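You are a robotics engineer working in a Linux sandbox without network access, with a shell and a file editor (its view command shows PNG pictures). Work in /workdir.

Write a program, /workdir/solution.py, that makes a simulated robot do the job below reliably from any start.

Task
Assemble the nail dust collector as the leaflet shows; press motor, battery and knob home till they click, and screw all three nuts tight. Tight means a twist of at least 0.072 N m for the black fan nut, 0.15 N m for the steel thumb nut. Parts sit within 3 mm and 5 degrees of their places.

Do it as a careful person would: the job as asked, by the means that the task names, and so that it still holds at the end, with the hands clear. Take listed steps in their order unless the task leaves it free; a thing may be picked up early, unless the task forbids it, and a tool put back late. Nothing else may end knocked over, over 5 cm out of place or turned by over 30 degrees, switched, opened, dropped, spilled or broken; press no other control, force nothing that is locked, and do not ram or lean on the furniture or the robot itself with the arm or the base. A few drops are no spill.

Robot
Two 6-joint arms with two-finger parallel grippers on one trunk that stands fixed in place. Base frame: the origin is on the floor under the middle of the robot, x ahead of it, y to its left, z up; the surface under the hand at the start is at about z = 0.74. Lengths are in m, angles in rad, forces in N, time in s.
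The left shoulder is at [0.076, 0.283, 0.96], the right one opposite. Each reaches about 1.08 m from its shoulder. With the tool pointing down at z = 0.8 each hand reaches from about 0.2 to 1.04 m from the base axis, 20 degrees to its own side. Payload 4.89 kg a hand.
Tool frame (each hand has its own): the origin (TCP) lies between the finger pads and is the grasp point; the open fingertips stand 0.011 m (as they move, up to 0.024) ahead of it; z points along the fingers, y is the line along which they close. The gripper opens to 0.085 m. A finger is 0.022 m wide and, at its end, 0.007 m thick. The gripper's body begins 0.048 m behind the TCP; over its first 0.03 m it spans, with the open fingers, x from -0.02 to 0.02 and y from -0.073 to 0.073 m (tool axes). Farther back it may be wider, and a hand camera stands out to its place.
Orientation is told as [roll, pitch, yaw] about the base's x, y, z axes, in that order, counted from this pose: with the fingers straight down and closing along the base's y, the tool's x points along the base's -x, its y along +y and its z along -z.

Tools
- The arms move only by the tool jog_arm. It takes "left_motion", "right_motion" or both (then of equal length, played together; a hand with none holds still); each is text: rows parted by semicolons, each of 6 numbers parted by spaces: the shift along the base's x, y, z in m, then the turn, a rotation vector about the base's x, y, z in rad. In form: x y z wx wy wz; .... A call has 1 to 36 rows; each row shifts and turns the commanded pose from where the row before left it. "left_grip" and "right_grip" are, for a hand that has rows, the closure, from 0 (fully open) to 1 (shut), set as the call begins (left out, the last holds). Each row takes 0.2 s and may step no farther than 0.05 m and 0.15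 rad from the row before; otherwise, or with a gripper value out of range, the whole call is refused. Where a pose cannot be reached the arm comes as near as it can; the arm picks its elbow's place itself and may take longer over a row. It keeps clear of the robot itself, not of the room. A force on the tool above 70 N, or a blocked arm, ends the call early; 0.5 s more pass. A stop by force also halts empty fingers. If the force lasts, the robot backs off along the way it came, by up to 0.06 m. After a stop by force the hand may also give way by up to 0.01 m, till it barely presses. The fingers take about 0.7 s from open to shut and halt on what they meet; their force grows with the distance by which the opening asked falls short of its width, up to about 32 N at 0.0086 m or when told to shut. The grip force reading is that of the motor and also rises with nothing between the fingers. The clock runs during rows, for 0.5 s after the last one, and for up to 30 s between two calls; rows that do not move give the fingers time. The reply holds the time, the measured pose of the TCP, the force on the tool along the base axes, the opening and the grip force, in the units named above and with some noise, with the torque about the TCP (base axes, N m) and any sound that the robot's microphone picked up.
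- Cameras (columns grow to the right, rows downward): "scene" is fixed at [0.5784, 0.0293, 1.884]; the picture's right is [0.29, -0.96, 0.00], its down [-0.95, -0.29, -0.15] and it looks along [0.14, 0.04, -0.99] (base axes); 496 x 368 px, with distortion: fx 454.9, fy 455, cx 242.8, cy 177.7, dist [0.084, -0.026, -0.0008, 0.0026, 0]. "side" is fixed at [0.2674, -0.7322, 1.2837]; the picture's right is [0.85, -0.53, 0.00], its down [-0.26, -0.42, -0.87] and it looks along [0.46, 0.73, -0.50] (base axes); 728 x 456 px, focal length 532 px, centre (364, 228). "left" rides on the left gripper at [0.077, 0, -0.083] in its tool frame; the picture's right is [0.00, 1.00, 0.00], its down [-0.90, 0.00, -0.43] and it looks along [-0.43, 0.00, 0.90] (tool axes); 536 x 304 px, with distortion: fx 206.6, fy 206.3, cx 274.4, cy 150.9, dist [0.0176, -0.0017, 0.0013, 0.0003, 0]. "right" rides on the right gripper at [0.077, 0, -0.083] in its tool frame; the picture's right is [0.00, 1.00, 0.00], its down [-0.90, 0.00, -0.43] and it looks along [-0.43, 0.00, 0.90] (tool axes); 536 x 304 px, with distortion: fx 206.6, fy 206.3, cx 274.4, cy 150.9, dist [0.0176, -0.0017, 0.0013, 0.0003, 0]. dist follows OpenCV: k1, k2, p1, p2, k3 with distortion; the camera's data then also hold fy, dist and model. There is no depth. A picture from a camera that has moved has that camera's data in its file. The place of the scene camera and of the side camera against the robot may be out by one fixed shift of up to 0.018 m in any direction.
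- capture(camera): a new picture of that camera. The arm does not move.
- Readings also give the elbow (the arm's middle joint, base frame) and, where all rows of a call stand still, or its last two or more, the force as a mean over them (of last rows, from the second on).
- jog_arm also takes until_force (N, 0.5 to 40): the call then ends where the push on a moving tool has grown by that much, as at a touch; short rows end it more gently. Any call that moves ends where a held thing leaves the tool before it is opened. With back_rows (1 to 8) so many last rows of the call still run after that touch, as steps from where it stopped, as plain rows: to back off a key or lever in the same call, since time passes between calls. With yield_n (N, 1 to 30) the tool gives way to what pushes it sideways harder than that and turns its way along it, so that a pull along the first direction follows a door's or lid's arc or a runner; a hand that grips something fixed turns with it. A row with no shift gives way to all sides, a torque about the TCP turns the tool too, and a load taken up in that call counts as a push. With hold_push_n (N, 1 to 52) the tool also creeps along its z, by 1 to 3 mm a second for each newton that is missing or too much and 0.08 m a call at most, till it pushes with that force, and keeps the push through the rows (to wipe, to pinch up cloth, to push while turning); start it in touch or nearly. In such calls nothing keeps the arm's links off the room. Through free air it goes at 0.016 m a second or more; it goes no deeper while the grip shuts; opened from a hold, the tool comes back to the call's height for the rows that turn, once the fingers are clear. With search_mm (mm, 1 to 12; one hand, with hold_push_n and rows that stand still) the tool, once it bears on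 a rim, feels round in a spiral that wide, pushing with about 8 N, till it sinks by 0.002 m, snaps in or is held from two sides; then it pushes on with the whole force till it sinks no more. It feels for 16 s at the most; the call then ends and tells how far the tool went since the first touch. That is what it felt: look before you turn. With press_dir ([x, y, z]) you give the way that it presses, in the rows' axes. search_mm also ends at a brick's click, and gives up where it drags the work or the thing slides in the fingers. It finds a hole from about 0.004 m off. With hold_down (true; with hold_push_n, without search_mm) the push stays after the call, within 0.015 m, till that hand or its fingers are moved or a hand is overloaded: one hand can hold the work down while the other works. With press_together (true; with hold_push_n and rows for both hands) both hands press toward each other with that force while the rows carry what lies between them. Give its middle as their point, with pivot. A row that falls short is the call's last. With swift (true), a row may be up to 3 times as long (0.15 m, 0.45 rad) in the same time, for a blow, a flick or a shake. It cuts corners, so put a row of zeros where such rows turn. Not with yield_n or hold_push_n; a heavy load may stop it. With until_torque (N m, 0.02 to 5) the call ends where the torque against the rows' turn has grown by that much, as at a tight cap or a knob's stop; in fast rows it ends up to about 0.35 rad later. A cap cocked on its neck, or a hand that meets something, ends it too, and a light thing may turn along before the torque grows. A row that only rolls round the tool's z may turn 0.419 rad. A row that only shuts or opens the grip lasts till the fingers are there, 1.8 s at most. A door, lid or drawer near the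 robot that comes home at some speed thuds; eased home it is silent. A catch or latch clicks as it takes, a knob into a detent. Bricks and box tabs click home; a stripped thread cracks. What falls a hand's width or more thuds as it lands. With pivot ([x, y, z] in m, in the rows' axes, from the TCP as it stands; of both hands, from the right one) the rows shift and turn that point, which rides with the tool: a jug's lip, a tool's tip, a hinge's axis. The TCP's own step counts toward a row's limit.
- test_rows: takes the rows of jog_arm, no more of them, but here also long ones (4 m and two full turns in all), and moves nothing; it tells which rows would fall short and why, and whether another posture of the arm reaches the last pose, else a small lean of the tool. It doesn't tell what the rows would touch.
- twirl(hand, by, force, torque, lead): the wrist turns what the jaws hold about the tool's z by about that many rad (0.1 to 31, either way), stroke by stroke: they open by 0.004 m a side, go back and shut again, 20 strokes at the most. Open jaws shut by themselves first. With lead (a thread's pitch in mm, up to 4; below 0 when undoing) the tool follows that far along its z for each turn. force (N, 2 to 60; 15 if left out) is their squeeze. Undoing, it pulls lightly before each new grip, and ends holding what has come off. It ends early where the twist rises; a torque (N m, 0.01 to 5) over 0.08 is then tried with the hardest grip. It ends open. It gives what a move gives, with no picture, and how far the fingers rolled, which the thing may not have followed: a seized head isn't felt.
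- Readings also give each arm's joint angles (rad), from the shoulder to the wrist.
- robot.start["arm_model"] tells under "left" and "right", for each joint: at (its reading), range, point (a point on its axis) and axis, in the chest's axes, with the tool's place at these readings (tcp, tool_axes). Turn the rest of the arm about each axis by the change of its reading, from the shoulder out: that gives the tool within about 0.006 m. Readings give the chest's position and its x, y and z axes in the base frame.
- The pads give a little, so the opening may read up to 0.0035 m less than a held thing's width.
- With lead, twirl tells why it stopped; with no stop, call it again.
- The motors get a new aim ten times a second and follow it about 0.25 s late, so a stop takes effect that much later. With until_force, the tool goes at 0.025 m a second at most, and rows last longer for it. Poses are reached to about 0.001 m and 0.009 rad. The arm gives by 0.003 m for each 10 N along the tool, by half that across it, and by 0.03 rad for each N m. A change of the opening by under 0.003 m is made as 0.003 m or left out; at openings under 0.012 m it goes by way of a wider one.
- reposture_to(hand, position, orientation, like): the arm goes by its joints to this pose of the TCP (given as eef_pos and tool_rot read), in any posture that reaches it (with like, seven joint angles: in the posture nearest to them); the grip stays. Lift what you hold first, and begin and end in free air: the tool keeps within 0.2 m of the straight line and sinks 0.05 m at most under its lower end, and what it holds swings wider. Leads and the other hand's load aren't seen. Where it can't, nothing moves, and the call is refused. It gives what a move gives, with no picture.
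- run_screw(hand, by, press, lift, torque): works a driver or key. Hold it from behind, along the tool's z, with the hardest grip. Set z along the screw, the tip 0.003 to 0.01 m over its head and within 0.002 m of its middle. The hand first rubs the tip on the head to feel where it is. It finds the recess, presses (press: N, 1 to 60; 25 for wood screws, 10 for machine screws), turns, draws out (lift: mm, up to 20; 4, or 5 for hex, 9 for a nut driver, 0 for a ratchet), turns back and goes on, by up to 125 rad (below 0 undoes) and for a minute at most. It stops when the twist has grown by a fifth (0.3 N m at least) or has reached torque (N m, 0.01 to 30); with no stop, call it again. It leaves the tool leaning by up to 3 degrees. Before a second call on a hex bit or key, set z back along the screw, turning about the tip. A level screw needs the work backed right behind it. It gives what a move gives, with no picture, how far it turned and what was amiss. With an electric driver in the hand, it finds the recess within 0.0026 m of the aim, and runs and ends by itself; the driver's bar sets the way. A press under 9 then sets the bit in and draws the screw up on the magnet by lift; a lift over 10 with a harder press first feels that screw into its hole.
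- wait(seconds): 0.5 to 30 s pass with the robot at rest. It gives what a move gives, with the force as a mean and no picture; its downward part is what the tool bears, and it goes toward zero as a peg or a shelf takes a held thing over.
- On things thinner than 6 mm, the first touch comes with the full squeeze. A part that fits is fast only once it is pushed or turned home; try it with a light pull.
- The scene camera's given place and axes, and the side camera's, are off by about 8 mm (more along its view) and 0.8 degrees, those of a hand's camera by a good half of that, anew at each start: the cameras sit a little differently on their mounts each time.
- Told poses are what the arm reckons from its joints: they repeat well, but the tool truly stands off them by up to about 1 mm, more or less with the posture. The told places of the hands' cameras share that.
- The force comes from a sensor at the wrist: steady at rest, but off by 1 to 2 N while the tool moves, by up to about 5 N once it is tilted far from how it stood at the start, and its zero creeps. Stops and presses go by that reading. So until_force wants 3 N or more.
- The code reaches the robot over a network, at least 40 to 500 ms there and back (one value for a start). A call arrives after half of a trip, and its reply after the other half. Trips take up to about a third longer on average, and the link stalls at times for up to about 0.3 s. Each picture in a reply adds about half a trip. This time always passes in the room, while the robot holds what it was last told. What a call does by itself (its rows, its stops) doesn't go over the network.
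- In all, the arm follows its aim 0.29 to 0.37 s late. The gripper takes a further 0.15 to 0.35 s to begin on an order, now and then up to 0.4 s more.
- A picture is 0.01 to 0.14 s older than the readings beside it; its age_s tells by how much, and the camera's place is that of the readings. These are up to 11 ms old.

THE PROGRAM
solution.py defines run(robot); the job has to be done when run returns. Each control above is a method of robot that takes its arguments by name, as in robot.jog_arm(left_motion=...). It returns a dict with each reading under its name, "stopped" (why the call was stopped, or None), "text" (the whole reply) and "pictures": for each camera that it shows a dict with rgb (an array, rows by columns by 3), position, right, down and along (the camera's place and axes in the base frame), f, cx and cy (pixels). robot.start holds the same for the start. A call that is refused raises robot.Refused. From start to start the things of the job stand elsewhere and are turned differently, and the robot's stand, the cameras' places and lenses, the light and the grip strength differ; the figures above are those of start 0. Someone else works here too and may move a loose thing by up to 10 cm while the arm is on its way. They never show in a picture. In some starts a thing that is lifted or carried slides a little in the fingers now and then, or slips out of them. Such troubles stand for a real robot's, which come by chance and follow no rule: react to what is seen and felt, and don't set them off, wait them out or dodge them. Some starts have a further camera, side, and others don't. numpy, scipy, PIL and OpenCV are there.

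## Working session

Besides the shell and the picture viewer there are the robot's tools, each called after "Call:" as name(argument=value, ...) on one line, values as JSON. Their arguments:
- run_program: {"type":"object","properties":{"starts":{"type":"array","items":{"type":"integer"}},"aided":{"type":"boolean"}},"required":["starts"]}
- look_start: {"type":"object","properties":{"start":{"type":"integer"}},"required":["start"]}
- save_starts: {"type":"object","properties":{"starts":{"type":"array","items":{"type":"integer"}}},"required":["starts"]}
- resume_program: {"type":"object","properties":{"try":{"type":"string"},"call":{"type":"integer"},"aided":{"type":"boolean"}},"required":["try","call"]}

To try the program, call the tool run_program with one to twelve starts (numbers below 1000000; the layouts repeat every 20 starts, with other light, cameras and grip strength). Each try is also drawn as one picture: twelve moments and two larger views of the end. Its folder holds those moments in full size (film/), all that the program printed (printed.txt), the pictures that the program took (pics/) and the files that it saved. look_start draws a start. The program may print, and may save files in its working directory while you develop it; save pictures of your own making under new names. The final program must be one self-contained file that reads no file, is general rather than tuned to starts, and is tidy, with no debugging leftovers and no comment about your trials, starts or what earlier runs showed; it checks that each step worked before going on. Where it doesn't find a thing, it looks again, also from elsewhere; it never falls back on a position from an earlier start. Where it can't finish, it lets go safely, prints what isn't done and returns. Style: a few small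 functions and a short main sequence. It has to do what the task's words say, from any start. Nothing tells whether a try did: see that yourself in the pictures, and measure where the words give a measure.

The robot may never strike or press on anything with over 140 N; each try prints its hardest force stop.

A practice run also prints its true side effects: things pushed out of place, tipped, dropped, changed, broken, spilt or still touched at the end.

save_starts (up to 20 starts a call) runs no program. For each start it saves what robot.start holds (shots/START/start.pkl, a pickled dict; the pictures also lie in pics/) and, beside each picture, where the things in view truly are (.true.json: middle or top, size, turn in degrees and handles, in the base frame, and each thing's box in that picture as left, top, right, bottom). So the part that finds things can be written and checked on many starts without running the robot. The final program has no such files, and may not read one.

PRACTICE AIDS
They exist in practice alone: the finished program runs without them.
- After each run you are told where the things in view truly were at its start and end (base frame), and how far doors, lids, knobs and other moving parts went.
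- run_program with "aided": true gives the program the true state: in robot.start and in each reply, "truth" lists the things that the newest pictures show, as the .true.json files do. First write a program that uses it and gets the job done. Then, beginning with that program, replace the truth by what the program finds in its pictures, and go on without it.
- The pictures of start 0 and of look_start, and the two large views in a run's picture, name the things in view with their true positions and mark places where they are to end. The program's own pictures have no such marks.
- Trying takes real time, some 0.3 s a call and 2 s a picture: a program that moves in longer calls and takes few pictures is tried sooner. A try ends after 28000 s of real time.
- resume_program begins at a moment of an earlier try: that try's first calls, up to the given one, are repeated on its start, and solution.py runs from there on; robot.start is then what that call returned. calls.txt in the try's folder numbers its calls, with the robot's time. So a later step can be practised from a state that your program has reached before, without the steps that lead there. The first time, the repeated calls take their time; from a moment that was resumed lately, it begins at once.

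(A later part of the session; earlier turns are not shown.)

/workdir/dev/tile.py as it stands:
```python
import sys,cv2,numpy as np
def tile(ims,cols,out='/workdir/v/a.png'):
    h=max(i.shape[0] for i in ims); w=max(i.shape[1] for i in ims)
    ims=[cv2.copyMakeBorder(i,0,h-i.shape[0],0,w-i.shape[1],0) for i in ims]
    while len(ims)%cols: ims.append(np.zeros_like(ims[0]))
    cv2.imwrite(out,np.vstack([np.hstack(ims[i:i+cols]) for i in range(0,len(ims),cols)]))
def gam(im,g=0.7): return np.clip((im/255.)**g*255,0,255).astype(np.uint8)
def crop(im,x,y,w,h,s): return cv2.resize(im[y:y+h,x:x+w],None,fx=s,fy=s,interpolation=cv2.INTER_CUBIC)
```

```bash
cd /workdir; cat src/30_hand.py src/20_vision.py
```

```text
# ---------------------------------------------------------------- the hands

DOWN = np.diag([-1.0, 1.0, -1.0])
CAMERA = Pose(np.array([0.07686, 0, -0.0831]),
              Rotation.from_matrix([[0, -0.9027, -0.4302], [1, 0, 0], [0, -0.4302, 0.9027]]).as_matrix())
OPEN = 0.0851
WRIST, REACH = 0.242, 0.805
SWING = 2.35
GIVE = 0.45 * MM    # how far the arm yields to one newton along the tool
STILL = np.zeros(6)


class Trouble(Exception):
    def __init__(self, why, dropped=None):
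        super().__init__(why)
        self.dropped = dropped


def tip_reach(opening):
    """How far the fingertips stand ahead of the TCP."""
    return np.interp(opening / MM, [0, 25, 38, 48, 59, 72, 85], [24, 23.8, 22.7, 21.3, 19.1, 15.6, 10.9]) * MM


def finger_solids(opening):
    w, tip = opening / MM / 2, tip_reach(opening) / MM
    for s in (-1, 1):
        yield prism(plate(22, 7, 0, s * (w + 3.5)), tip - 38, tip)
        yield np.vstack([at(plate(15, 6, 0, s * (w + 7)), tip - 6),
                         prism(plate(28, 22, 0, s * (w + 13)), tip - 58, tip - 38)])
        yield np.vstack([prism(plate(30, 14, 0, s * (w + 23)), tip - 52, tip - 44), at(plate(40, 52, 0, s * 48), -70)])


@cache
def hand_points(opening):
    """Points all over the fingers, the wrist and the camera, in the tool's frame."""
    wrist, camera = prism(disc(45, sides=8), -220, -75), prism(plate(44, 44, 80), -125, -72)
    return Shape([*finger_solids(opening), wrist, camera], spacing=6).points


def facing(yaw, pitch=0.0):
    return turn(Z * yaw) @ turn(Y * pitch) @ DOWN


def heading(tool_R):
    return Pose(None, tool_R @ DOWN).yaw


class Hand:
    """One arm with its gripper and camera; its load is a thing in the tool's frame."""

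    def __init__(self, robot, side, sounds):
        self.robot, self.side, self.sounds = robot, side, sounds
        self.sign = 1 if side == "left" else -1
        self.shoulder = np.add(robot.start["chest position"], robot.start["arm_model"][side]["point"][0])
        self.mount, self.white, self.camera_offsets, self.casts = upright(0, 0, 0), None, [], []
        self.load = None
        self.read(robot.start)
        self.aim = self.pose

    def call(self, control, **arguments):
        try:
            reply = control(**arguments)
        except self.robot.Refused as refusal:
            raise Trouble(refusal)
        self.sounds.extend(sound for sound in ("snap", "pop") if sound in str(reply.get("heard")))
        return reply

    def read(self, reply):
        rot = Rotation.from_euler("xyz", reply[self.side + "_tool_rot"]).as_matrix()
        self.pose = Pose(np.array(reply[self.side + "_eef_pos"], float), rot @ DOWN)
        self.opening = reply[self.side + "_grip_width"]
        self.force = np.array(reply[self.side + "_wrist_force"], float)
        self.twist = reply[self.side + "_wrist_torque"][2]

    def jog(self, rows, opening=None, **options):
        """Plays the rows; returns why they were stopped, or None."""
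        if opening is not None:
            options[self.side + "_grip"] = float(np.clip(1 - opening / OPEN, 0, 1))
        options[self.side + "_motion"] = "; ".join(" ".join(f"{v:.5f}" for v in row) for row in rows)
        reply = self.call(self.robot.jog_arm, **options)
        self.read(reply)
        for row in rows:
            self.aim = self.aim.moved(row[:3]).turned(row[3:])
        if reply["stopped"]:
            self.aim = self.pose
        elif "hold_push_n" in options:
            self.aim = self.pose.moved(-Z * self.force[2] * GIVE)
        elif np.any(rows) and not np.any(rows[-1]):
            self.aim = self.aim.moved(0.4 * (self.pose.p - self.aim.p)).turned(0.4 * turn_of(self.pose.R @ self.aim.R.T))
        if self.load and (self.opening < 8 * MM or "left the tool" in str(reply["stopped"])):
            load = self.let_go(16 * MM)
            raise Trouble(f"the {load.kind.name} slipped out", Thing(load.kind, self.pose @ load.pose))
        return reply["stopped"]

    def poses_along(self, goals, step):
        """A way through the goals; the wrist turns by way of straight ahead, never past its end."""
        poses = [self.aim]
        for goal in goals:
            here = poses[-1]
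            yaw, swing = heading(here.R), heading(goal.R) - heading(here.R)
            lean = turn(-Z * yaw) @ here.R
            tip, shift = turn_of(turn(-Z * (yaw + swing)) @ goal.R @ lean.T), goal.p - here.p
            count = math.ceil(max(np.linalg.norm(shift) / step, math.hypot(swing, *tip) / 0.135) - 1e-6)
            poses += [Pose(here.p + shift * t, turn(Z * (yaw + swing * t)) @ turn(tip * t) @ lean)
                      for t in np.linspace(0, 1, count + 1)[1:]]
        return poses

    def rows_along(self, goals, step):
        poses = self.poses_along(goals, step)
        return [np.r_[b.p - a.p, turn_of(b.R @ a.R.T)] for a, b in zip(poses, poses[1:])]

    def go(self, *goals, step=0.04, opening=None):
        rows = self.rows_along(goals, step) + [STILL]
        for i in range(0, len(rows), 36):
            stopped = self.jog(rows[i:i + 36], opening)
            if stopped:
                raise Trouble(stopped)

    def feel(self, goal, force=5, step=1.5 * MM):
        """Moves gently toward the goal; tells whether it touched something."""
        rows = self.rows_along([goal], step) or [STILL]
        return any(self.jog(rows[i:i + 36], until_force=force) for i in range(0, len(rows), 36))

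    def push(self, force, **search):
        self.jog([STILL] * 10, hold_push_n=force, **search)

    def press(self, force):
        """Pushes hard, and eases off again."""
        self.push(force)
        self.push(4)

    def roll(self, angle, **options):
        """Turns about the tool's own axis, clockwise from above; returns why it was stopped, or None."""
        count = max(1, math.ceil(abs(angle) / 0.4))
        return self.jog([np.r_[0, 0, 0, self.aim.R[:, 2] * angle / count]] * count, **options)

    def rest_twist(self):
        """The twist that the sensor reads while the fingers hold nothing."""
        readings = []
        for _ in range(4):
            self.jog([STILL])
            readings.append(self.twist)
        return np.mean(readings)

    def set_opening(self, opening):
        self.jog([STILL] * 4, opening)

    def let_go(self, gap=8 * MM):
        load, self.load = self.load, None
        self.set_opening(self.opening + gap)
        return load

    def body(self):
        """Points all over the hand and its load, in the tool's frame."""
        points = hand_points(round(self.opening, 2))
        return np.vstack([points, self.load.corners, self.load.pose(self.load.kind.shape.points)]) if self.load else points

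    def bearing(self, pose):
        """The way in which the arm points when the tool has this pose."""
        x, y, _ = pose(-Z * WRIST) - self.shoulder
        return math.atan2(y, x) + self.sign * math.asin(0.134 / max(0.134, math.hypot(x, y)))

    def joints(self, pose):
        """The wrist's three joints when the tool has this pose; the forearm ends at the last."""
        across = turn(Z * self.bearing(pose)) @ Y
        return np.cumsum([pose(-Z * WRIST), -0.1 * unit(np.cross(pose.R[:, 2], across)), 0.127 * self.sign * across], 0)

    def stretch(self, pose):
        return np.linalg.norm(self.joints(pose)[-1] - self.shoulder)

    def leftmost(self, pose):
        return max(self.joints(pose)[-1, 1] + 0.054, pose(self.body())[:, 1].max())

    def within_reach(self, pose):
        way = (self.shoulder - pose.p) * [1, 1, 0]
        return pose.moved(unit(way) * max(0, self.stretch(pose) - REACH + 0.02))

    def look(self):
        view = View(self.call(self.robot.capture, camera=self.side)["pictures"][self.side], self)
        self.camera_offsets.append(view.told.p - self.pose(CAMERA.p))
        view.told = view.told.moved(-np.median(self.camera_offsets[-9:], axis=0))
        view.tool = view.told @ CAMERA.inverse()
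        view.free[-len(view.free) // 9:] = 0
        view.blank(*(view.tool(solid) for solid in finger_solids(self.opening)))
        self.casts.append(view.cast())
        self.white = np.median(self.casts[:9], axis=0)
        return view


# ---------------------------------------------------------------- pictures and fitting

class View:
    """One picture, with the pose of its camera corrected by the hand's mount."""

    def __init__(self, picture, eye):
        self.rgb = np.asarray(picture["rgb"], np.uint8)
        self.image = cv2.GaussianBlur(np.sqrt(self.rgb.astype(np.float32) + 6) * 16, (0, 0), 0.6)
        axes = np.c_[picture["right"], picture["down"], picture["along"]]
        self.told = Pose(np.array(picture["position"], float), Rotation.from_matrix(axes).as_matrix())
        self.f = np.array([picture["f"], picture.get("fy", picture["f"])])
        self.centre = np.array([picture["cx"], picture["cy"]])
        self.dist = np.array(picture.get("dist", np.zeros(5)), float)
        self.eye, self.tool, self.screen = eye, None, None
        self.free = np.ones(self.rgb.shape[:2], np.uint8)

    @property
    def pose(self):
        return self.told @ self.eye.mount

    def pixels(self, local):
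        x, y = (local[:, :2] / local[:, 2:].clip(0.01)).clip(-2.2, 2.2).T
        k1, k2, p1, p2, k3 = self.dist
        r = x * x + y * y
        s = 1 + r * (k1 + r * (k2 + r * k3))
        return np.c_[x * s + 2 * p1 * x * y + p2 * (r + 2 * x * x),
                     y * s + 2 * p2 * x * y + p1 * (r + 2 * y * y)] * self.f + self.centre

    def project(self, points):
        return self.pixels(self.pose.inverse()(points))

    def sample(self, image, px, border=cv2.BORDER_REPLICATE):
        return cv2.remap(image, px.astype(np.float32), None, cv2.INTER_LINEAR, borderMode=border)

    def sees(self, px):
        return self.sample(self.free, px[None], cv2.BORDER_CONSTANT)[0] > 0

    def shows(self, point):
        """Whether the point is in view past the screen, a thing that may stand in the way."""
        return not (self.screen and self.screen.hides(point, self.pose.p))

    def silhouette(self, points):
        mask = np.zeros_like(self.free)
        return cv2.fillConvexPoly(mask, cv2.convexHull(self.project(points).round().astype(np.int32)), 1)

    def blank(self, *solids):
        """Leaves what these solids hide out of all further use."""
        for points in solids:
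            self.free[self.silhouette(points) > 0] = 0
        self.free = cv2.erode(self.free, np.ones((5, 5), np.uint8), borderValue=0)

    def cast(self):
        """The tint of the brightest things in the picture."""
        seen = self.rgb[self.free > 0] + 6.0
        return np.median(tint(seen[seen.sum(1) >= np.percentile(seen.sum(1), 96)]), axis=0)

    @cached_property
    def colours(self):
        """For each material, how much each pixel looks like it, from 0 to 255."""
        rgb = cv2.GaussianBlur(self.rgb.astype(np.float32), (0, 0), 0.7) + 6
        seen = rgb[self.free > 0]
        greys = seen[(abs(tint(seen) - self.eye.white - [0.03, 0]) < 0.2).all(1)]
        if not len(greys):
            greys = seen
        logs = np.log(rgb / np.median(greys[tint(greys)[:, 1] >= np.median(tint(greys)[:, 1])], axis=0))
        red, blue, light = logs[..., 0] - logs[..., 1], logs[..., 2] - logs[..., 1], logs.mean(2)
        around = cv2.medianBlur(self.rgb, 41).astype(np.float32) + 6
        power, upright_edge, slanted_edge = (cv2.GaussianBlur(part, (0, 0), 2.0) for part in self.gradients())
        rounded = power - np.hypot(upright_edge, slanted_edge)
        grey, coppery = ramp(np.hypot(red, blue / 2), 0.2, 0.1), ramp(red + 0.22 * blue, 0.13, 0.22)
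        black = ramp(np.log(rgb.max(2) / around.max(2).clip(np.median(seen) / 1.5)), -0.5, -1.0)
        yellow = ramp(blue, -1.0, -1.4) * (1 - coppery) * ramp(light, -1.2, -0.8)
        maps = dict(white=grey * ramp(light, 0.05, 0.25), steel=grey * rounded / (rounded + 150), black=black,
                    battery=np.maximum(ramp(np.log(rgb.max(2) / np.median(seen)), -0.7, -1.1), yellow),
                    blue=ramp(blue, 0.15, 0.35) * ramp(red, -0.1, -0.4),
                    green=ramp(red, -0.55, -0.85) * ramp(blue, 0.1, 0),
                    pink=ramp(red, 0.12, 0.22) * ramp(blue, -0.2, -0.1), copper=coppery * ramp(blue, -0.06, -0.16),
                    wood=ramp(blue, -0.2, -0.4) * ramp(red, 0, 0.1) * (1 - coppery))
        return {name: np.uint8(255 * likeness) for name, likeness in maps.items()}

    def gradients(self):
        gx, gy = (cv2.Sobel(self.image, -1, *axis) / 6 for axis in ((1, 0), (0, 1)))
        return (gy * gy + gx * gx).sum(2), (gy * gy - gx * gx).sum(2), -2 * (gx * gy).sum(2)

    @cached_property
    def edges(self):
        """For eight directions, how near each pixel is to an edge that runs that way, from 0 to 255."""
        _, upright_edge, slanted_edge = self.gradients()
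        maps = []
        for angle in np.arange(8) * math.pi / 4:
            power = (upright_edge * math.cos(angle) + slanted_edge * math.sin(angle)).clip(0)
            maps.append(np.uint8(cv2.GaussianBlur(255 * power / (power + 60), (0, 0), 1.2)) * self.free)
        return np.pad(maps, ((0, 0), (1, 1), (1, 1)))


def tint(rgb):
    return np.log(rgb[:, ::2] / rgb[:, 1:2])


def ramp(value, zero, one):
    return ((value - zero) / (one - zero)).clip(0, 1)


def edge_profiles(view, shape, pose, offsets):
    """The colour steps across each visible edge of the shape, and how those edges move."""
    camera = view.pose
    index = shape.visible(pose.inverse()(camera.p))
    relative = camera.inverse() @ pose
    local = relative(shape.points[index])
    px = view.pixels(local)
    along = view.pixels(local + shape.tangents[index] @ relative.R.T * shape.lengths[index]) - px
    keep = view.sees(px) & (local[:, 2] > 0.03) if len(px) else np.zeros(0, bool)
    if not keep.any():
        return None
    local, px, along = local[keep], px[keep], along[keep]
    normal = unit(along[:, ::-1] * [1, -1])
    line = px[:, None] + normal[:, None] * offsets[:, None]
    step = sum(view.sample(view.image, line + (along * s + normal * 0.7)[:, None])
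               - view.sample(view.image, line + (along * s - normal * 0.7)[:, None]) for s in (-0.3, 0.3))
    pull = np.c_[normal, -(normal * local[:, :2]).sum(1) / local[:, 2]] * view.f[0] / local[:, 2:]
    return np.linalg.norm(step, axis=2) / 3.5, np.linalg.norm(along, axis=1), local, pull


def edge_offsets(view, shape, pose, reach):
    offsets = np.arange(-reach, reach + 0.01, 0.5)
    found = edge_profiles(view, shape, pose, offsets)
    if found is None:
        return None
    steps, lengths, local, pull = found
    peaks = (steps[:, 1:-1] >= steps[:, :-2]) & (steps[:, 1:-1] > steps[:, 2:])
    merit = peaks * np.sqrt(steps[:, 1:-1]) * np.exp(-(offsets[1:-1] / reach) ** 2)
    rows, best = np.arange(len(steps)), merit.argmax(1) + 1
    a, b, c = steps[rows, best - 1], steps[rows, best], steps[rows, best + 1]
    offset = offsets[best] + (0.25 * (a - c) / np.minimum(a - 2 * b + c, -1e-6)).clip(-0.3, 0.3)
    return offset, peaks.any(1) * b * b / (b * b + 30), lengths, local, pull


def edge_match(views, shape, pose):
    """The share of the shape's visible edges that the pictures bear out."""
    good = total = 0.0
    for view in views:
        found = edge_offsets(view, shape, pose, 2)
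        if found:
            offset, strength, lengths = found[:3]
            good += (lengths * strength * np.exp(-(offset / 0.8) ** 2)).sum()
            total += lengths.sum()
    return good / (total + 10)


def fit(views, shape, pose, slack, reaches=(6, 4, 3, 2, 2, 2), eye=None):
    """Moves the pose, within about its slack, onto the pictured edges; with an eye, its mount too."""
    start = pose
    stiffness = 1 / np.r_[slack, [6 * MM] * 3, [0.012] * 3] ** 2
    for reach in reaches:
        A, b = [], []
        for view in views:
            found = edge_offsets(view, shape, pose, reach)
            if found:
                offset, strength, lengths, local, pull = found
                camera = view.pose
                world = pull @ camera.R.T
                A.append(np.c_[world, np.cross(camera(local) - pose.p, world),
                               -pull * (view.eye is eye), -np.cross(local, pull) * (view.eye is eye)])
                b.append(np.c_[offset, strength * lengths])
        if not A:
            break
        count = 12 if eye else 6
        A, (offset, weight), prior = np.vstack(A)[:, :count], np.vstack(b).T, stiffness[:count]
        drift = np.r_[pose.p - start.p, turn_of(pose.R @ start.R.T)]
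        if eye:
            drift = np.r_[drift, eye.mount.p, turn_of(eye.mount.R)]
        x = np.zeros(count)
        for _ in range(5):
            w = weight / (1 + ((offset - A @ x) / (0.22 * reach)) ** 2) ** 2
            x = np.linalg.solve(A.T @ (A * w[:, None]) + np.diag(prior), A.T @ (w * offset) - prior * drift)
        pose = pose.moved(x[:3]).turned(x[3:6])
        if eye:
            eye.mount = eye.mount @ Pose(x[6:9], turn(x[9:]))
    return pose
```

```bash
cd /workdir; cat dev/debug.py dev/drops.py; OMP_NUM_THREADS=1 ./py dev/dsum.py 026 2>&1 | cut -c1-260 | head -120
```

```text
# ================= development logging only
import pickle, time, traceback, re
np.set_printoptions(suppress=True,precision=1,linewidth=170)
NOW=[0.]; NV=[0]; TRUTH={}; NCALL=[0]; LOGF=open('log.txt','w')
def log(*a): print('%d@%.0f'%(NCALL[0],NOW[0]),*a,file=LOGF,flush=True)
def fmt(p): return '%s y%.1f t%.1f'%(p.p*1e3,np.degrees(p.yaw),np.degrees(p.tilt))
def th(t): return 'None' if t is None else '%s %s s%.2f'%(t.kind.name,fmt(t.pose),t.score)
CAP=[2300]; LOUD=[0]
class Cap(BaseException): pass
class Spy:
    def __init__(s,r): s.r=r
    def __getattr__(s,k): return getattr(s.r,k)
    def capture(s,**kw):
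        NCALL[0]+=1; r=s.r.capture(**kw); s.last=r; return r
    def jog_arm(s,**kw):
        NCALL[0]+=1
        if NOW[0]>CAP[0]: raise Cap()
        try: r=s.r.jog_arm(**kw)
        except Exception as e: log('REFUSED',e,str(kw)[:300]); raise
        NOW[0]=r['time_s']; side='left' if 'left_motion' in kw else 'right'; o={k:v for k,v in kw.items() if 'motion' not in k and 'grip' not in k}
        if o or r['stopped'] or r.get('heard') or LOUD[0]:
            extra=[l for l in r['text'].split('\n') if 'went since' in l]
            log('   ',side[0],o,np.array(r[side+'_eef_pos'])*1e3,'yaw %.2f'%r[side+'_tool_rot'][2],'F',np.array(r[side+'_wrist_force']),'T',np.array(r[side+'_wrist_torque'])*100,'w %.1f ff %.0f'%(r[side+'_grip_width']*1e3,r[side+'_finger_force']),'HEARD '+str(r['heard']) if r.get('heard') else '',re.sub(r'stopped in row (\d+) \(.*?\): ',r'r\1 ',re.sub('the force on the tool changed.*','touch',re.sub('the torque grew.*','torque',r['stopped'] or '')))[:110],*extra)
        return r
_look=Hand.look
def look(self):
    v=_look(self); v.n=NV[0]; NV[0]+=1
    pickle.dump(dict(rgb=v.rgb,told=(v.told.p,v.told.R),f=v.f,centre=v.centre,dist=v.dist,opening=self.opening,side=self.side,white=self.white,mount=(self.mount.p,self.mount.R),time=NOW[0],call=NCALL[0],truth=self.robot.last.get('truth'),load=self.load and (self.load.kind.name,self.load.pose.p,self.load.pose.R)),open('view%03d.pkl'%v.n,'wb'))
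    return v
Hand.look=look
_tinit=Trouble.__init__
def tinit(s,*a): _tinit(s,*a); log('TROUBLE',a[0],*[th(x) for x in a[1:]]); 'was dropped' in str(a[0]) or print('%d@%.0f'%(NCALL[0],NOW[0]),str(a[0])[:70],end='; ')
Trouble.__init__=tinit
def spy(owner,name,before=None,after=None):
    f=owner[name] if isinstance(owner,dict) else getattr(owner,name)
    def g(*a,**k):
        if before: log(name,before(*a,**k))
        t0=time.process_time(); r=f(*a,**k)
        if after: log(name,'->',after(r,*a,**k),'v%d cpu%.0f'%(NV[0]-1,time.process_time()-t0))
        return r
    owner.__setitem__(name,g) if isinstance(owner,dict) else setattr(owner,name,g)
G=globals()
spy(Bench,'find_housing',after=lambda r,b,h:th(b.housing))
spy(Bench,'calibrate',after=lambda r,b,h:'True %s m%.2f mount %s %s'%(fmt(b.housing.pose),r,h.mount.p*1e3,turn_of(h.mount.R)*1e3))
spy(Bench,'refit_housing',after=lambda r,b,vs,l:'%s %s %s'%(r,fmt(b.housing.pose),['%.2f'%edge_match([v],b.housing.kind.shape,b.housing.pose) for v in vs]))
spy(Bench,'take_stock',after=lambda r,b,vs:'\n      '.join(th(t) for t in [b.leaflet,*b.boards,*b.loose]))
spy(Bench,'inspect',after=lambda r,b,h,t:h.side+' '+th(r))
spy(Bench,'find_wall',after=lambda r,b,h:b.wall)
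spy(Bench,'free_spot',after=lambda r,*a:r*1e3)
spy(G,'install',before=lambda b,s:'=========== '+s.name)
spy(G,'best_grasp',after=lambda r,b,h,s,t:'price %.0f sq %d wall %.0f str %.0f %s head %.2f tilt %.2f w%.0f o%.0f room %s'%(r.price,r.square,min(999,(b.wall-h.leftmost(r.tool))*1e3),h.stretch(r.tool)*1e3,r.tool.p*1e3,heading(r.tool.R),np.arccos(min(1,-r.tool.R[2,2])),r.width*1e3,r.opening*1e3,{x.kind.name:round(float(x.clearance(r.tool(hand_points(r.opening)))*1e3),1) for x in b.fixtures+b.loose if x is not t and x.clearance(r.tool(hand_points(r.opening)))<.01}))
spy(Bench,'search',after=lambda r,b,vs,t:th(r))
spy(G,'take',after=lambda r,b,h,s,t:'w %.1f held %s'%(h.opening*1e3,fmt(Pose(np.zeros(3),DOWN)@h.load.pose)))
def _cl(h,v):
    S=h.load.kind.shape; was=v.tool@h.load.pose; fr=fit([v],S,was,FREELY); sl=fit([v],S,was,[0.15*MM,0.15*MM,5*MM,.003,.003,.003],(4,3,2,2))
    return 'v%d was %.2f slid %.2f dz %.1f free %.2f d %s t%.1f'%(v.n,edge_match([v],S,was),edge_match([v],S,sl),(sl.p[2]-was.p[2])*1e3,edge_match([v],S,fr),(fr.p-was.p)*1e3,np.degrees(fr.tilt))
spy(G,'check_load',before=_cl)
spy(G,'bring_in',after=lambda r,b,h,s:'goal %s off %s'%(r.p*1e3,(h.pose.p-r.p)*1e3))
spy(G,'set_down',before=lambda b,h:h.side)
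spy(G,'draw_near',after=lambda r,b:fmt(b.housing.pose))
_roll=Hand.roll; FELT=[]
def roll(s,a,**k):
    r=_roll(s,a,**k)
    if 0<a<.2 and not k: FELT.append(round(s.twist*100))
    return r
Hand.roll=roll
def _ti(r,h,s,z):
    o='%s zero %.3f %s'%(r,z,FELT); print(s.name,sorted(FELT)[-3:],end='; '); FELT.clear(); return o
spy(G,'tighten',after=_ti)
def _ip(r,b,h,s):
    seat,S,vs=b.seat(s),s.kind.shape,b.housing.views
    p=max((fit(vs,S,seat.turned(Z*y),FREELY) for y in (np.arange(0,.78,.15) if s.name=='impeller' else [0])),key=lambda p:edge_match(vs,S,p)); return '%s m%.2f'%(fmt(seat.inverse()@p),edge_match(vs,S,p))
spy(G,'check_place',after=_ip)
spy(G,'lower',after=lambda r,h,s,t:'%.1f at %s'%(r,(h.pose.p-t.p)[:2]*1e3))
def _guard(owner,name):
    f=owner[name] if isinstance(owner,dict) else getattr(owner,name)
    def g(*a,**k):
        try: return f(*a,**k)
        except (Trouble,RuntimeError): raise
        except Exception: log(traceback.format_exc()); print(traceback.format_exc()[-700:]); raise
    owner.__setitem__(name,g) if isinstance(owner,dict) else setattr(owner,name,g)
_guard(G,'install'); _guard(G,'draw_near'); _guard(Bench,'get_to_know')
_run=run
def run(robot):
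    try: _run(Spy(robot)); print('END %d views %d MB'%(NV[0],__import__('resource').getrusage(0).ru_maxrss/1e3))
    except Cap: log('CAP'); print('CAP')
    except Exception: log(traceback.format_exc()); print(traceback.format_exc()[-600:])


# ================= development: let parts fall on the way, to practise picking them up again
RNG=np.random.default_rng(); BUDGET=[0]; LOW=0.45
_travel=Bench.travel
def travel(b,hand,goal,opening=None):
    if hand.load and BUDGET[0]>0 and sys._getframe(1).f_code.co_name=='bring_in':
        BUDGET[0]-=1
        ways=[b.way(hand,[hand.aim.moved(-X*k),goal.moved(-X*k),goal]) for k in (0,.05,.12)]
        way=min(ways,key=lambda w:1000*(0.02-np.array([b.leaflet.distance(p(hand.body())).min() for p in w])).clip(0).sum()+sum(p.p[2]-TABLE for p in w))
        hand.go(way[0],step=0.015); rows=hand.rows_along(way[1:],0.025); k=int(len(rows)*RNG.uniform(LOW,1.0))
        for i in range(0,k,36): hand.jog(rows[i:min(k,i+36)])
        load,hand.load=hand.load,None; where=hand.pose
        hand.jog((rows[k:k+2]+[STILL]*3),hand.opening+RNG.uniform(3,6)*MM); hand.set_opening(hand.opening+10*MM)
        log('DROP',load.kind.name,'%d/%d'%(k,len(rows)),'over',b.housing.pose.inverse()((hand.pose@load.pose).p)*1e3)
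        raise Trouble('the %s was dropped'%load.kind.name,Thing(load.kind,hand.pose@load.pose))
    return _travel(b,hand,goal,opening)
Bench.travel=travel
import sys
def screw(hand,step,tool):
    if height(hand,tool)<1.8: raise misfit(hand,'slides over the thread')
    hand.roll(heading(hand.aim.R)+SWING,until_torque=0.08,hold_push_n=10,yield_n=2); hand.let_go()
_install=install
def install(b,step):
    BUDGET[0]=1; t0=NOW[0]; CAP[0]=NOW[0]+450
    if t0>2300: return
    try: _install(b,step); print('%s ok %.0f'%(step.name,NOW[0]-t0),end='; ')
    except (Trouble,Cap,RuntimeError) as e:
        print('%s FAILED %s'%(step.name,e)); log('FAILED',step.name); CAP[0]=1e9; b.done.append(step)
        try: back_off(b,Trouble('giving up'))
        except Trouble: pass
    CAP[0]=1e9
64 motor     over [-116.  -11.  114.] -> [-143.  -31.   13.] t121 v32 cut 115 D 
64 impeller  over [-74.  17. 114.] -> [-68.  -6.  62.] t33 v52 ok 101 D 
64 grille    over [ 18.  13. 114.] -> [26. 17. 95.] t6 v106 ok 94  !
64 thumb_nut over [ 101. -193.   28.] -> [ 126. -197.    7.] t0 v125 cut 113  !
64 thumb_nut over [ 35.  16. 117.] -> [70. 27. 52.] t90 v146 FAILED 406  !!
64 battery   over [ 98.   7. 117.] -> [135. -29.  22.] t0 v243 FAILED 410 DDDDD !!!
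64 pad       over [194.  36.  60.] -> [199.  35.  22.] t0 v284 ok 60  
64 knob      over [  75. -114.  118.] -> [  75. -120.    8.] t0 v299 cut 67  
77 motor     over [-80.   9. 113.] -> [-136.  -20.   19.] t90 v43 cut 166 D 
77 impeller  over [-56.  12. 115.] -> [-62.  10.  66.] t36 v70 ok 117 D 
77 fan_nut   over [-42.  -1. 113.] -> [-90.  28.  17.] t90 v91 FAILED 400  !!!!!
77 filter    over [-143.   56.  114.] -> [-168.   69.   50.] t32 v169 ok 136 D 
77 grille    over [-11. -60. 114.] -> [ -12. -123.   63.] t37 v194 FAILED 359 D !!!!!
77 thumb_nut over [-41. -72. 114.] -> [  0. -68.  96.] t180 v257 cut 269  !!
81 motor     over [-61.  -8. 114.] -> [-16. -24.  26.] t90 v32 cut 213 D 
81 impeller  over [-152.    2.  114.] -> [-168.   -8.   20.] t8 v62 ok 67  
81 fan_nut   over [-42.  -0. 113.] -> [-89. -18.  22.] t60 v75 FAILED 414  !
81 filter    over [-27. -92. 114.] -> [ -24. -136.   46.] t36 v179 ok 162 D 
81 grille    over [ 59.  39. 115.] -> [142. 112.  55.] t27 v201 ok 115  
81 thumb_nut over [ 210. -234.   15.] -> [ 211. -234.    7.] t0 v222 cut 72  
81 thumb_nut over [ 31.  35. 118.] -> [46. 27. 77.] t0 v237 cut 63  
81 battery   over [ 73.  23. 116.] -> [95. 14. 92.] t0 v252 cut 76  
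81 pad       over [191.  45.  77.] -> [235.  53.  22.] t0 v265 ok 82  
81 knob      over [ 72. -56. 118.] -> [ 68. -59.  84.] t40 v283 cut 111 D 
85 motor     over [-154.  -18.  114.] -> [-167.  -22.   30.] t0 v32 cut 70  
85 impeller  over [-117.   14.  115.] -> [-168.   11.   21.] t0 v45 ok 77  
85 fan_nut   over [-48.  -4. 113.] -> [-60. -47.  17.] t90 v61 FAILED 414  !
85 filter    over [-172.   36.  114.] -> [-196.   48.   20.] t0 v154 ok 248  !!!
85 grille    over [ -6.   6. 114.] -> [ 16.   7. 107.] t9 v202 ok 102  
85 thumb_nut over [-42. -73. 118.] -> [  -5. -353.    6.] t180 v226 cut 140  
85 thumb_nut over [-34. -18. 118.] -> [-31. -42.  96.] t180 v267 cut 253 DDDD !!
85 battery   over [ 71. -49. 116.] -> [  57. -201.   22.] t180 v305 cut 259 DDD !
85 pad       over [218.  49.  28.] -> [238.  56.  22.] t0 v336 ok 73  
85 knob      over [  37. -176.   31.] -> [ -26. -166.    8.] t180 v351 cut 303 DDD !
87 motor     over [-40. -18. 114.] -> [-40. -37.  32.] t10 v36 cut 121 D 
87 impeller  over [-105.   32.  115.] -> [-130.   16.   57.] t69 v53 ok 105 D 
87 fan_nut   over [-42.   1. 112.] -> [-86.  46.  17.] t90 v70 FAILED 416  !!!!
87 filter    over [-50. -49. 114.] -> [-175.  -42.   20.] t0 v151 ok 70  
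87 grille    over [ 85.  -3. 114.] -> [92. -3. 87.] t2 v169 FAILED 405  !!!!!!!!
87 thumb_nut over [ -6. -81. 114.] -> [-157. -123.   12.] t90 v241 cut 131 D 
87 thumb_nut over [-39. -36. 118.] -> [-36. -33.  79.] t180 v271 cut 215 DDD !
87 battery   over [178. -62. 107.] -> [202. -73.  27.] t90 v301 FAILED 404 DDDDD !!!
88 motor     over [-156.  -26.  114.] -> [-171.  -28.   30.] t0 v32 cut 67  
88 impeller  over [-128.   26.  115.] -> [-165.   33.   21.] t2 v45 ok 77  
88 fan_nut   over [-148.  -24.   99.] -> [-148.  -35.    7.] t180 v61 cut 224 DDD !
88 filter    over [-96.  13. 114.] -> [-130.   18.   60.] t63 v91 ok 141 D 
88 grille    over [ 31.   3. 114.] -> [58.  4. 88.] t1 v113 FAILED 416  !!!!!!!!!!
88 thumb_nut over [  82. -119.  111.] -> [  96. -116.    7.] t0 v195 cut 63  
88 thumb_nut over [-42.  73. 118.] -> [-35.  59.  79.] t180 v208 FAILED 417 DDD !!!!!!!
88 battery   over [119.  -8. 116.] -> [165.  -4.  27.] t90 v281 FAILED 407  !!!!!!!!
89 motor     over [-81.  -1. 114.] -> [-141.   20.   13.] t121 v32 cut 198 DD 
89 impeller  over [-107.   30.  115.] -> [-240.   72.   21.] t180 v59 FAILED 423  !!!!!
89 fan_nut   over [-41. -33. 113.] -> [-27. -33.  14.] t180 v137 cut 276 DDDD !
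89 filter    over [-42.   0. 114.] -> [-42.   0.  73.] t0 v228 FAILED 46  !
89 grille    over [ -7.   5. 114.] -> [39. 14. 93.] t5 v241 FAILED 406  !!!!!!!!
90 motor     over [-60.  -4. 114.] -> [-52. -17.  35.] t0 v32 cut 83  
90 impeller  over [-93. -19. 114.] -> [-98. -24.  83.] t0 v45 ok 60  
90 fan_nut   over [-61.  -2. 112.] -> [-89.  20.  17.] t90 v58 FAILED 414  !!!
90 filter    over [-211.   49.   95.] -> [-218.   49.   20.] t0 v143 ok 56  
90 grille    over [-25.   4. 114.] -> [  3.   7. 105.] t15 v158 ok 86  
90 thumb_nut over [-43. -74. 117.] -> [  8. -82.  96.] t180 v173 cut 332 DDDD !!
90 thumb_nut over [ 97.   1. 118.] -> [201.  -5.  14.] t0 v216 cut 77  
90 battery   over [156. -89. 100.] -> [169. -82.  30.] t0 v232 cut 70  
90 knob      over [  76. -130.   46.] -> [  76. -132.    8.] t0 v291 cut 211 D !!!
91 motor     over [-137.  -11.  114.] -> [-158.  -15.   22.] t0 v32 cut 62  
91 impeller  over [-135.   53.  114.] -> [-165.   49.   19.] t7 v45 ok 81  
91 fan_nut   over [-138.   -4.  113.] -> [-151.    3.    7.] t0 v61 cut 58  
91 filter    over [-116.   19.  114.] -> [-141.   11.   55.] t50 v74 ok 107 D 
91 grille    over [ 62.  19. 114.] -> [83. 25. 84.] t14 v93 ok 62  
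91 thumb_nut over [  23. -132.   96.] -> [  34. -124.    7.] t0 v106 cut 64  
91 thumb_nut over [-42.  27. 118.] -> [-42.   4. 110.] t0 v125 cut 106  
91 battery   over [101. -25. 116.] -> [143. -32.  27.] t90 v149 cut 143 D 
91 pad       over [128.  24. 118.] -> [198.  19.  22.] t180 v173 FAILED 388 DDDDD !
91 knob      over [  69. -135.   23.] -> [  64. -171.    8.] t0 v218 cut 83  
92 motor     over [-82.  -3. 114.] -> [-78.  -1.  33.] t10 v32 cut 118 D 
92 impeller  over [-42.   0. 114.] -> [-69.   7.  67.] t37 v49 ok 102 D 
92 fan_nut   over [-42.   0. 113.] -> [-42.  -1.  51.] t0 v66 cut 133  
92 filter    over [-212.   33.   57.] -> [-217.   34.   20.] t0 v79 ok 54  
92 grille    over [-43.  -0. 114.] -> [-41.  -1.  87.] t0 v94 ok 87  
92 thumb_nut over [-42. -73. 118.] -> [  37. -156.    7.] t0 v120 cut 77  
92 thumb_nut over [-43.  73. 118.] -> [-37.  65. 102.] t38 v138 cut 108 D 
92 battery   over [155. -18. 115.] -> [140. -18.  28.] t56 v157 FAILED 405 D !!!!!
92 knob      over [ 34. -54. 118.] -> [  5. -52.  98.] t0 v265 cut 92  
93 motor     over [-78. -12. 114.] -> [-48. -32.  21.] t125 v32 cut 202 DD 
93 impeller  over [-42.   0. 115.] -> [-45.  16.  47.] t35 v60 ok 136 D 
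93 fan_nut   over [-144.  -26.   97.] -> [-141.  -26.    7.] t0 v84 cut 65  
93 filter    over [-56. -46. 114.] -> [-111.  -40.   82.] t0 v97 ok 252  !!!
93 grille    over [ 16.  14. 114.] -> [36. 19. 94.] t6 v143 ok 129  !
93 thumb_nut over [ 32. -72. 118.] -> [ 56. -71.  77.] t0 v170 cut 153  !!
93 thumb_nut over [-18.  37. 118.] -> [-6. 58. 97.] t0 v210 cut 64  
93 battery   over [139. -69. 116.] -> [138. -92.  26.] t14 v223 cut 125 D 
93 pad       over [196.  39.  48.] -> [206.  37.  22.] t0 v240 ok 65  
93 knob      over [  12. -180.   23.] -> [ -19. -182.    8.] t0 v255 cut 80  
94 motor     over [-176.  -19.   76.] -> [-182.  -19.   30.] t0 v32 cut 67  
94 impeller  over [-128.   36.  115.] -> [-160.   45.   50.] t40 v45 ok 117 D 
94 fan_nut   over [-61.  -2. 113.] -> [-75.  -3.  35.] t0 v65 cut 66  
94 filter    over [-94. -26. 115.] -> [-146.  -15.   56.] t40 v78 ok 135 D 
94 grille    over [  8.   8. 114.] -> [22. 15. 94.] t6 v100 ok 150  !!
94 thumb_nut over [-42. -73. 118.] -> [-10. -79.  97.] t0 v125 cut 75  
94 thumb_nut over [ 60.  18. 117.] -> [82. 39. 52.] t90 v143 FAILED 402  !
94 battery   over [ 73.  24. 116.] -> [69. 26. 87.] t12 v248 FAILED 371 DDD !!!
94 pad       over [ 73.  24. 117.] -> [74. 23. 85.] t0 v288 ok 51  
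94 knob      over [ 73. -56. 118.] -> [ 42. -50.  78.] t180 v303 cut 357 DDDD !
```

```bash
cd /workdir; W=220 ./stp 026_start88 5 | head -70
```

```text
430@767 install =========== grille
440@782 search -> grille [ 646. -243.4 748. ] y90.6 t0.0 s0.72 v111
440@782 inspect -> right grille [ 646. -243.4 748. ] y90.6 t0.0 s0.72 v111
440@782 best_grasp -> price 2 sq 1 wall 737 str 503 [ 646. -243.4 793.9] head -1.56 tilt 0.00 w14 o30 room {} v111
445@791 r feel{6} [ 645.6 -243. 793.9] yaw -1.56 F [-1.3 -0.1 1. ] T [ 2. -16. 3.] w 30.1 ff 0 
447@794 take -> w 14.1 held [ 0.4 0. -46.1] y-180.0 t0.0 v112
451@802 DROP grille 12/18 over [ 30.9 2.8 114. ]
451@802 TROUBLE the grille was dropped grille [630.1 -43.2 854. ] y92.0 t0.1 s0.00
460@816 refit_housing -> True [625.5 -12.3 740. ] y-87.4 t0.0 ['0.50', '0.53'] v114
466@826 search -> grille [632.5 -70. 831.5] y-68.3 t178.2 s0.59 v117
466@826 inspect -> right grille [632.5 -70. 831.5] y-68.3 t178.2 s0.59 v117
466@826 TROUBLE the grille lies where the fingers can't get at it
471@849 refit_housing -> True [625.8 -12.3 740. ] y-87.5 t0.0 ['0.47', '0.53'] v119
477@862 search -> grille [633.7 -70.2 830.9] y-36.9 t178.2 s0.72 v122
477@862 inspect -> right grille [633.7 -70.2 830.9] y-36.9 t178.2 s0.72 v122
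477@862 TROUBLE the grille lies where the fingers can't get at it
482@883 refit_housing -> True [625.7 -12.2 740. ] y-87.5 t0.0 ['0.48', '0.50'] v124
488@900 search -> grille [633.4 -69.8 831.3] y-61.3 t178.5 s0.73 v127
488@900 inspect -> right grille [633.4 -69.8 831.3] y-61.3 t178.5 s0.73 v127
488@900 TROUBLE the grille lies where the fingers can't get at it
514@948 take_stock -> leaflet [ 775.3 -100.4 740. ] y-90.6 t0.0 s0.43
 board [ 606.2 -295.5 740. ] y0.7 t0.0 s0.62
 board [614.8 278.2 740. ] y0.5 t0.0 s0.64
 pad [ 658.8 -400.2 748. ] y15.0 t0.0 s0.54
 battery [ 459.7 -394.5 744.9] y87.5 t9.7 s0.78
 knob [541.2 207.7 748. ] y-2.2 t0.0 s0.69
 thumb_nut [ 432.7 -335.4 740. ] y-0.6 t0.0 s0.78
 thumb_nut [ 491.3 -306. 748. ] y-1.7 t0.0 s0.82 v139
519@967 refit_housing -> True [625.8 -12.2 740. ] y-87.5 t0.0 ['0.47', '0.55'] v141
525@977 search -> grille [633.1 -70.1 830.3] y68.0 t178.4 s0.71 v144
531@987 search -> grille [633.4 -69.7 831.2] y161.9 t178.3 s0.68 v147
531@987 inspect -> right grille [633.4 -69.7 831.2] y161.9 t178.3 s0.68 v147
531@987 TROUBLE the grille lies where the fingers can't get at it
536@1009 refit_housing -> True [625.8 -12.1 740. ] y-87.4 t0.0 ['0.49', '0.54'] v149
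542@1017 search -> grille [633.5 -69.8 831.2] y147.0 t178.7 s0.65 v152
542@1017 inspect -> right grille [633.5 -69.8 831.2] y147.0 t178.7 s0.65 v152
542@1017 TROUBLE the grille lies where the fingers can't get at it
547@1037 refit_housing -> True [625.7 -12.1 740. ] y-87.5 t0.0 ['0.47', '0.53'] v154
553@1047 search -> grille [633.4 -70.1 831.3] y113.5 t178.4 s0.73 v157
553@1047 inspect -> right grille [633.4 -70.1 831.3] y113.5 t178.4 s0.73 v157
553@1047 TROUBLE the grille lies where the fingers can't get at it
579@1095 take_stock -> leaflet [ 775.3 -100.4 740. ] y-90.6 t0.0 s0.43
 board [ 606.2 -295.5 740. ] y0.7 t0.0 s0.62
 board [614.8 278.2 740. ] y0.5 t0.0 s0.64
 pad [ 658.8 -400.1 748. ] y15.0 t0.0 s0.54
 battery [ 459.3 -394.7 745.2] y87.5 t9.4 s0.78
 knob [541.1 207.2 748. ] y108.3 t0.0 s0.62
 thumb_nut [ 432.5 -335.5 740. ] y-1.1 t0.0 s0.78
 thumb_nut [ 491. -306.2 748. ] y0.4 t0.0 s0.77 v169
584@1113 refit_housing -> True [625.7 -12.1 740. ] y-87.5 t0.0 ['0.49', '0.55'] v171
590@1123 search -> grille [633.8 -70. 831.2] y-33.8 t177.9 s0.71 v174
596@1136 search -> grille [633.4 -70. 830.9] y-63.9 t178.6 s0.72 v177
596@1136 inspect -> right grille [633.4 -70. 830.9] y-63.9 t178.6 s0.72 v177
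596@1136 TROUBLE the grille lies where the fingers can't get at it
601@1156 refit_housing -> True [625.5 -12.3 740. ] y-87.5 t0.0 ['0.49', '0.49'] v179
607@1165 search -> grille [633.9 -70. 831.2] y-16.5 t178.2 s0.66 v182
607@1165 inspect -> right grille [633.9 -70. 831.2] y-16.5 t178.2 s0.66 v182
607@1165 TROUBLE the grille lies where the fingers can't get at it
612@1187 refit_housing -> True [625.5 -12.1 740. ] y-87.5 t0.0 ['0.49', '0.51'] v184
618@1198 search -> grille [633.7 -70.1 830.8] y-27.6 t178.5 s0.73 v187
618@1198 inspect -> right grille [633.7 -70.1 830.8] y-27.6 t178.5 s0.73 v187
618@1198 TROUBLE the grille lies where the fingers can't get at it
622@1218 FAILED grille
622@1218 TROUBLE giving up
```

```bash
cd /workdir; cat dev/lib.py; cat /tmp/g.py; cat dev/searches.py
```

```text
import glob,pickle,sys
for _f in sorted(glob.glob('/workdir/src/[0-2]*.py')): exec(compile(open(_f).read(),_f,'exec'))
from tile import *
class E:
    def __init__(s,x=np.zeros(6)): s.mount=Pose(x[:3].copy(),turn(x[3:6])); s.casts=[]
    @property
    def white(s): return np.median(s.casts[:9],axis=0)
def draw(v,shape,pose,s=4,half=None,col=(0,0,255)):
    idx=shape.visible(pose.inverse()(v.pose.p)); px=v.project(pose(shape.points[idx]))
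    allp=v.project(pose(shape.corners)); c=(allp.min(0)+allp.max(0))/2
    if half is None: half=int((allp.max(0)-allp.min(0)).max()/2+8)
    x0,y0=(c-half).astype(int); 
    Mx=np.float32([[s,0,-x0*s],[0,s,-y0*s]]); im=cv2.warpAffine(gam(v.rgb[:,:,::-1]),Mx,(int(2*half*s),)*2,flags=cv2.INTER_CUBIC)
    for p in px: cv2.circle(im,tuple((((p-[x0,y0])*s)*16).astype(int).tolist()),12,col,-1,cv2.LINE_AA,4)
    return im
def drawn(v,shape,pose,size=330):
    allp=v.project(pose(shape.corners)); half=min(200,int((allp.max(0)-allp.min(0)).max()/2+8))
    return cv2.resize(draw(v,shape,pose,size/2/half,half),(size,size))
for _f in sorted(glob.glob('/workdir/src/[3-9]*.py')): exec(compile(open(_f).read(),_f,'exec'))
np.set_printoptions(suppress=True,precision=1,linewidth=170)
def fmt(p): return '%s y%.1f t%.1f'%(p.p*1e3,np.degrees(p.yaw),np.degrees(p.tilt))
def LV(run,n,eye=None):
    d=pickle.load(open(f'/workdir/runs/{run}/view{n:03d}.pkl','rb')); p,R=d['told']
    if eye is None: eye=E(); eye.mount=Pose(*d['mount'])
    v=View(dict(rgb=d['rgb'],position=p,right=R[:,0],down=R[:,1],along=R[:,2],f=d['f'][0],fy=d['f'][1],cx=d['centre'][0],cy=d['centre'][1],dist=d['dist']),eye); v.opening=d['opening']
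    v.tool=v.told@CAMERA.inverse(); v.side=d['side']; v.n=n
    for solid in finger_solids(v.opening): cv2.fillConvexPoly(v.free,cv2.convexHull(v.project(v.tool(solid)).astype(np.int32)),0)
    v.free[-len(v.free)//9:]=0
    v.free=cv2.erode(v.free,np.ones((5,5),np.uint8),borderValue=0)
    if 'white' in d: eye.casts=[d['white']]
    elif not eye.casts:
        eye.casts=[None]; cs=[]
        for k in range(40):
            if len(cs)<9 and os.path.exists(f'/workdir/runs/{run}/view{k:03d}.pkl'):
                u=LV(run,k,eye)
                if u.side==v.side: cs.append(u.cast())
        eye.casts=cs
    v.truth=d.get('truth')
    return v
def ortho(v,pose,z,w,h,s):
    Xg,Yg=np.meshgrid((np.arange(w)-w/2)*s,(h/2-np.arange(h))*s)
    return v.sample(v.rgb[:,:,::-1].copy(),v.project(pose(np.stack([Xg,Yg,0*Xg+z],-1).reshape(-1,3))).reshape(h,w,2))
import os
NAMES={'fan motor':'motor','fan impeller':'impeller','black fan nut':'fan_nut','pleated filter':'filter','copper grille':'grille','steel thumb nut':'thumb_nut','battery pack':'battery','wrist pad':'pad','speed knob':'knob','dust collector housing':'housing','dust collector leaflet':'leaflet','left dust collector parts board':'board','right dust collector parts board':'board'}
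SURVEYS=sorted([os.path.basename(p) for p in glob.glob('/workdir/runs/01[03]_*')],key=lambda s:int(s.split('start')[1]))
def load(run):
    eyes={'left':E(),'right':E()}; vs=[]; T={}
    for f in sorted(glob.glob(f'/workdir/runs/{run}/view*.pkl')):
        d=pickle.load(open(f,'rb')); v=LV(run,int(f[-7:-4]),eyes[d['side']]); v.tag=d.get('tag'); vs.append(v)
        for t in d.get('truth') or []:
            if t['name'] in NAMES:
                l=T.setdefault(NAMES[t['name']],[])
                if not any(np.linalg.norm(np.array(u['centre'])-t['centre'])<.005 for u in l): l.append(t)
    return vs,T,eyes
def tpose(t): return upright(*t['centre'][:2],t['foot_top_z'][0],np.radians(t['yaw']))
def calib(vs,T,eyes):
    for side,e in eyes.items():
        fit([v for v in vs if v.side==side and v.tag=='cal'],HOUSING,tpose(T['housing'][0]),[.01,.01,.0005,.002,.002,.1],reaches=(14,12,10,8,6,4,3,2,2,2),eye=e)
def loaded(run):
    vs,T,eyes=load(run)
    for k,(p,R) in pickle.load(open(f'/workdir/runs/{run}/mounts.pkl','rb')).items(): eyes[k].mount=Pose(p,R)
    return vs,T,eyes
def lpose(t): return upright(*t['centre'][:2],.74,np.radians(t['yaw']))@upright(0,-.0965,0)
# grasp planning on survey results for some layouts
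from lib import *
import time
class R: pass
def bench_for(T):
    r=R(); r.start=pickle.load(open('/workdir/shots/0/start.pkl','rb'))
    b=Bench(r); b.housing=Thing(KINDS['housing'],tpose(T['housing'][0]))
    b.leaflet=Thing(KINDS['leaflet'],lpose(T['leaflet'][0])); b.boards=[Thing(KINDS['board'],tpose(t)) for t in T['board']]
    b.wall=round((np.mean([t['centre'][1] for t in T['board']])+.01)/.05)*.05-.01+.602
    return b
if __name__=='__main__':
  for run in SURVEYS[int(sys.argv[1])::2]:
    vs,T,eyes=loaded(run); b=bench_for(T)
    sv=[v for v in vs if v.tool.p[2]>1.0 and v.tag!='cal']
    b.take_stock(sv); pickle.dump([(t.kind.name,t.pose.p,t.pose.R,t.score) for t in b.loose],open(f'/tmp/stock_{run}.pkl','wb'))
    out=[]; worst=0
    for s in STEPS:
        ts=[t for t in b.loose if t.kind is s.kind]
        if not ts: out.append(s.name+' MISSING'); continue
        t=ts[0]; goal=tool_over(b.seat(s),s); there=Pose(t.middle,DOWN)
        h=min(b.hands,key=lambda hand: hand.stretch(there)+0.2*(hand.stretch(goal)>REACH)+(hand.stretch(there)>REACH-0.04))
        t0=time.process_time(); g=best_grasp(b,h,s,t); worst=max(worst,time.process_time()-t0); tool=g.tool; wr=(b.wall-h.leftmost(tool))*1e3
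        room=min(x.clearance(tool(hand_points(g.opening))) for x in b.fixtures+b.loose if x is not t)*1e3
        tl=np.arccos(min(1,-tool.R[2,2]))
        if not g.square or g.price>20 or wr<25 or h.stretch(tool)>.79 or room<2: out.append('%s/%s t%.0f sq%d p%.0f wall%.0f str%.0f/%.0f tilt%.2f room%.1f'%(s.name,h.side[0],np.degrees(t.pose.tilt),g.square,g.price,min(wr,99),h.stretch(tool)*1e3,h.stretch(goal)*1e3,tl,room))
        b.loose.remove(t)
    print(int(run[-2:])%20,'cpu%.1f'%worst,' | '.join(out),flush=True)
from lib import *
import re
sys.path.insert(0,'/tmp')
from g import bench_for
PO=r'(\w+) \[([-\d. ]+)\] y(\S+) t(\S+) s(\S+)'
def build(*batches):
    out=[]
    for path in sorted(sum([glob.glob('/workdir/runs/%s_*'%a) for a in batches],[])):
        run=os.path.basename(path); T={}; nv=-1; k=0; done=[]; poses=[]; drop=False
        def upto(n):
            nonlocal nv
            seen=[]
            for j in range(nv+1,n+1):
                d=pickle.load(open(f'{path}/view{j:03d}.pkl','rb')); now={}
                for t in d.get('truth') or []:
                    if t['name'] in NAMES: now.setdefault(NAMES[t['name']],[]).append(t)
                for name,ts in now.items():
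                    if name in('board','thumb_nut') and len(ts)<2 and name in T:
                        old=sorted(T[name],key=lambda u:-np.linalg.norm(np.array(u['centre'])-ts[0]['centre']))[:1]
                        ts=ts+[u for u in old if np.linalg.norm(np.array(u['centre'])-ts[0]['centre'])>.02]
                    T[name]=ts
                if j>n-3: seen.append((d,now))
            nv=max(nv,n); return seen
        failed=False
        for l in open(path+'/log.txt'):
            if 'install =====' in l:
                if k and not failed: done.append(k-1)
                k+=1; failed=False; drop=False
            if 'FAILED' in l: failed=True
            if 'was dropped' in l or 'slipped out' in l or 'off its thread' in l: drop=True
            if 'take ->' in l: drop=False
            m=re.search('search -> '+PO+r' v(\d+)',l)
            if m:
                n=int(m.group(6)); seen=upto(n); name=m.group(1)
                if len(seen)<3 or 'housing' not in T or len(T.get('board',[]))<2: continue
                pts=[(Pose(*d['told']))(Z*.23) for d,_ in seen]; g=np.median(pts,0)
                c=[t for _,now in seen for t in now.get(name,[]) if not(name=='thumb_nut' and k==7 and abs(t['centre'][2]-.836)<.002)]
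                c=min(c,key=lambda t:np.linalg.norm(t['centre'][:2]-g[:2]),default=None)
                res=upright(*np.array(m.group(2).split(),float)*MM,np.radians(float(m.group(3))))
                out.append(dict(run=run,n=n,name=name,guess=g,true=c,T={a:list(b) for a,b in T.items()},done=list(done),k=k,drop=drop,old=(res.p,float(m.group(4)),float(m.group(5)))))
    return out
def scene(c):
    T=c['T']; T.setdefault('leaflet',[dict(centre=np.add(T['housing'][0]['centre'],[.25,0,0]),yaw=-90)]); b=bench_for(T)
    for i in c['done']: b.record(STEPS[i])
    eye=None; vs=[]
    for n in range(c['n']-2,c['n']+1): v=LV(c['run'],n,eye); eye=v.eye; vs.append(v)
    for name,ts in T.items():
        for t in ts:
            if name in('housing','board','leaflet') or t['tilt']>3 or b.housing.distance(np.array([t['centre']]))[0]<0: continue
            if name==c['name'] and (name!='thumb_nut' or not c['true'] or np.linalg.norm(np.array(t['centre'])-c['true']['centre'])<.01): continue
            b.loose.append(Thing(KINDS[name],tpose(t),.6))
    b.refit_housing(vs,0.25)
    return b,vs
if __name__=='__main__':
    C=build(*sys.argv[1:]); pickle.dump(C,open('/tmp/searches.pkl','wb')); print(len(C))
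    import collections; N=collections.Counter()
    for c in C:
        t=c['true']; near=t and np.linalg.norm(t['centre'][:2]-c['guess'][:2])<.15
        ok=near and np.linalg.norm(c['old'][0]-t['centre'])<.005+np.ptp(KINDS[c['name']].shape.corners[:,2])/2 and c['old'][2]>.33
        N[c['name'],c['drop'],'ok' if ok else 'absent' if not near else 'bad']+=1
    for k in sorted(N): print(k,N[k])
```

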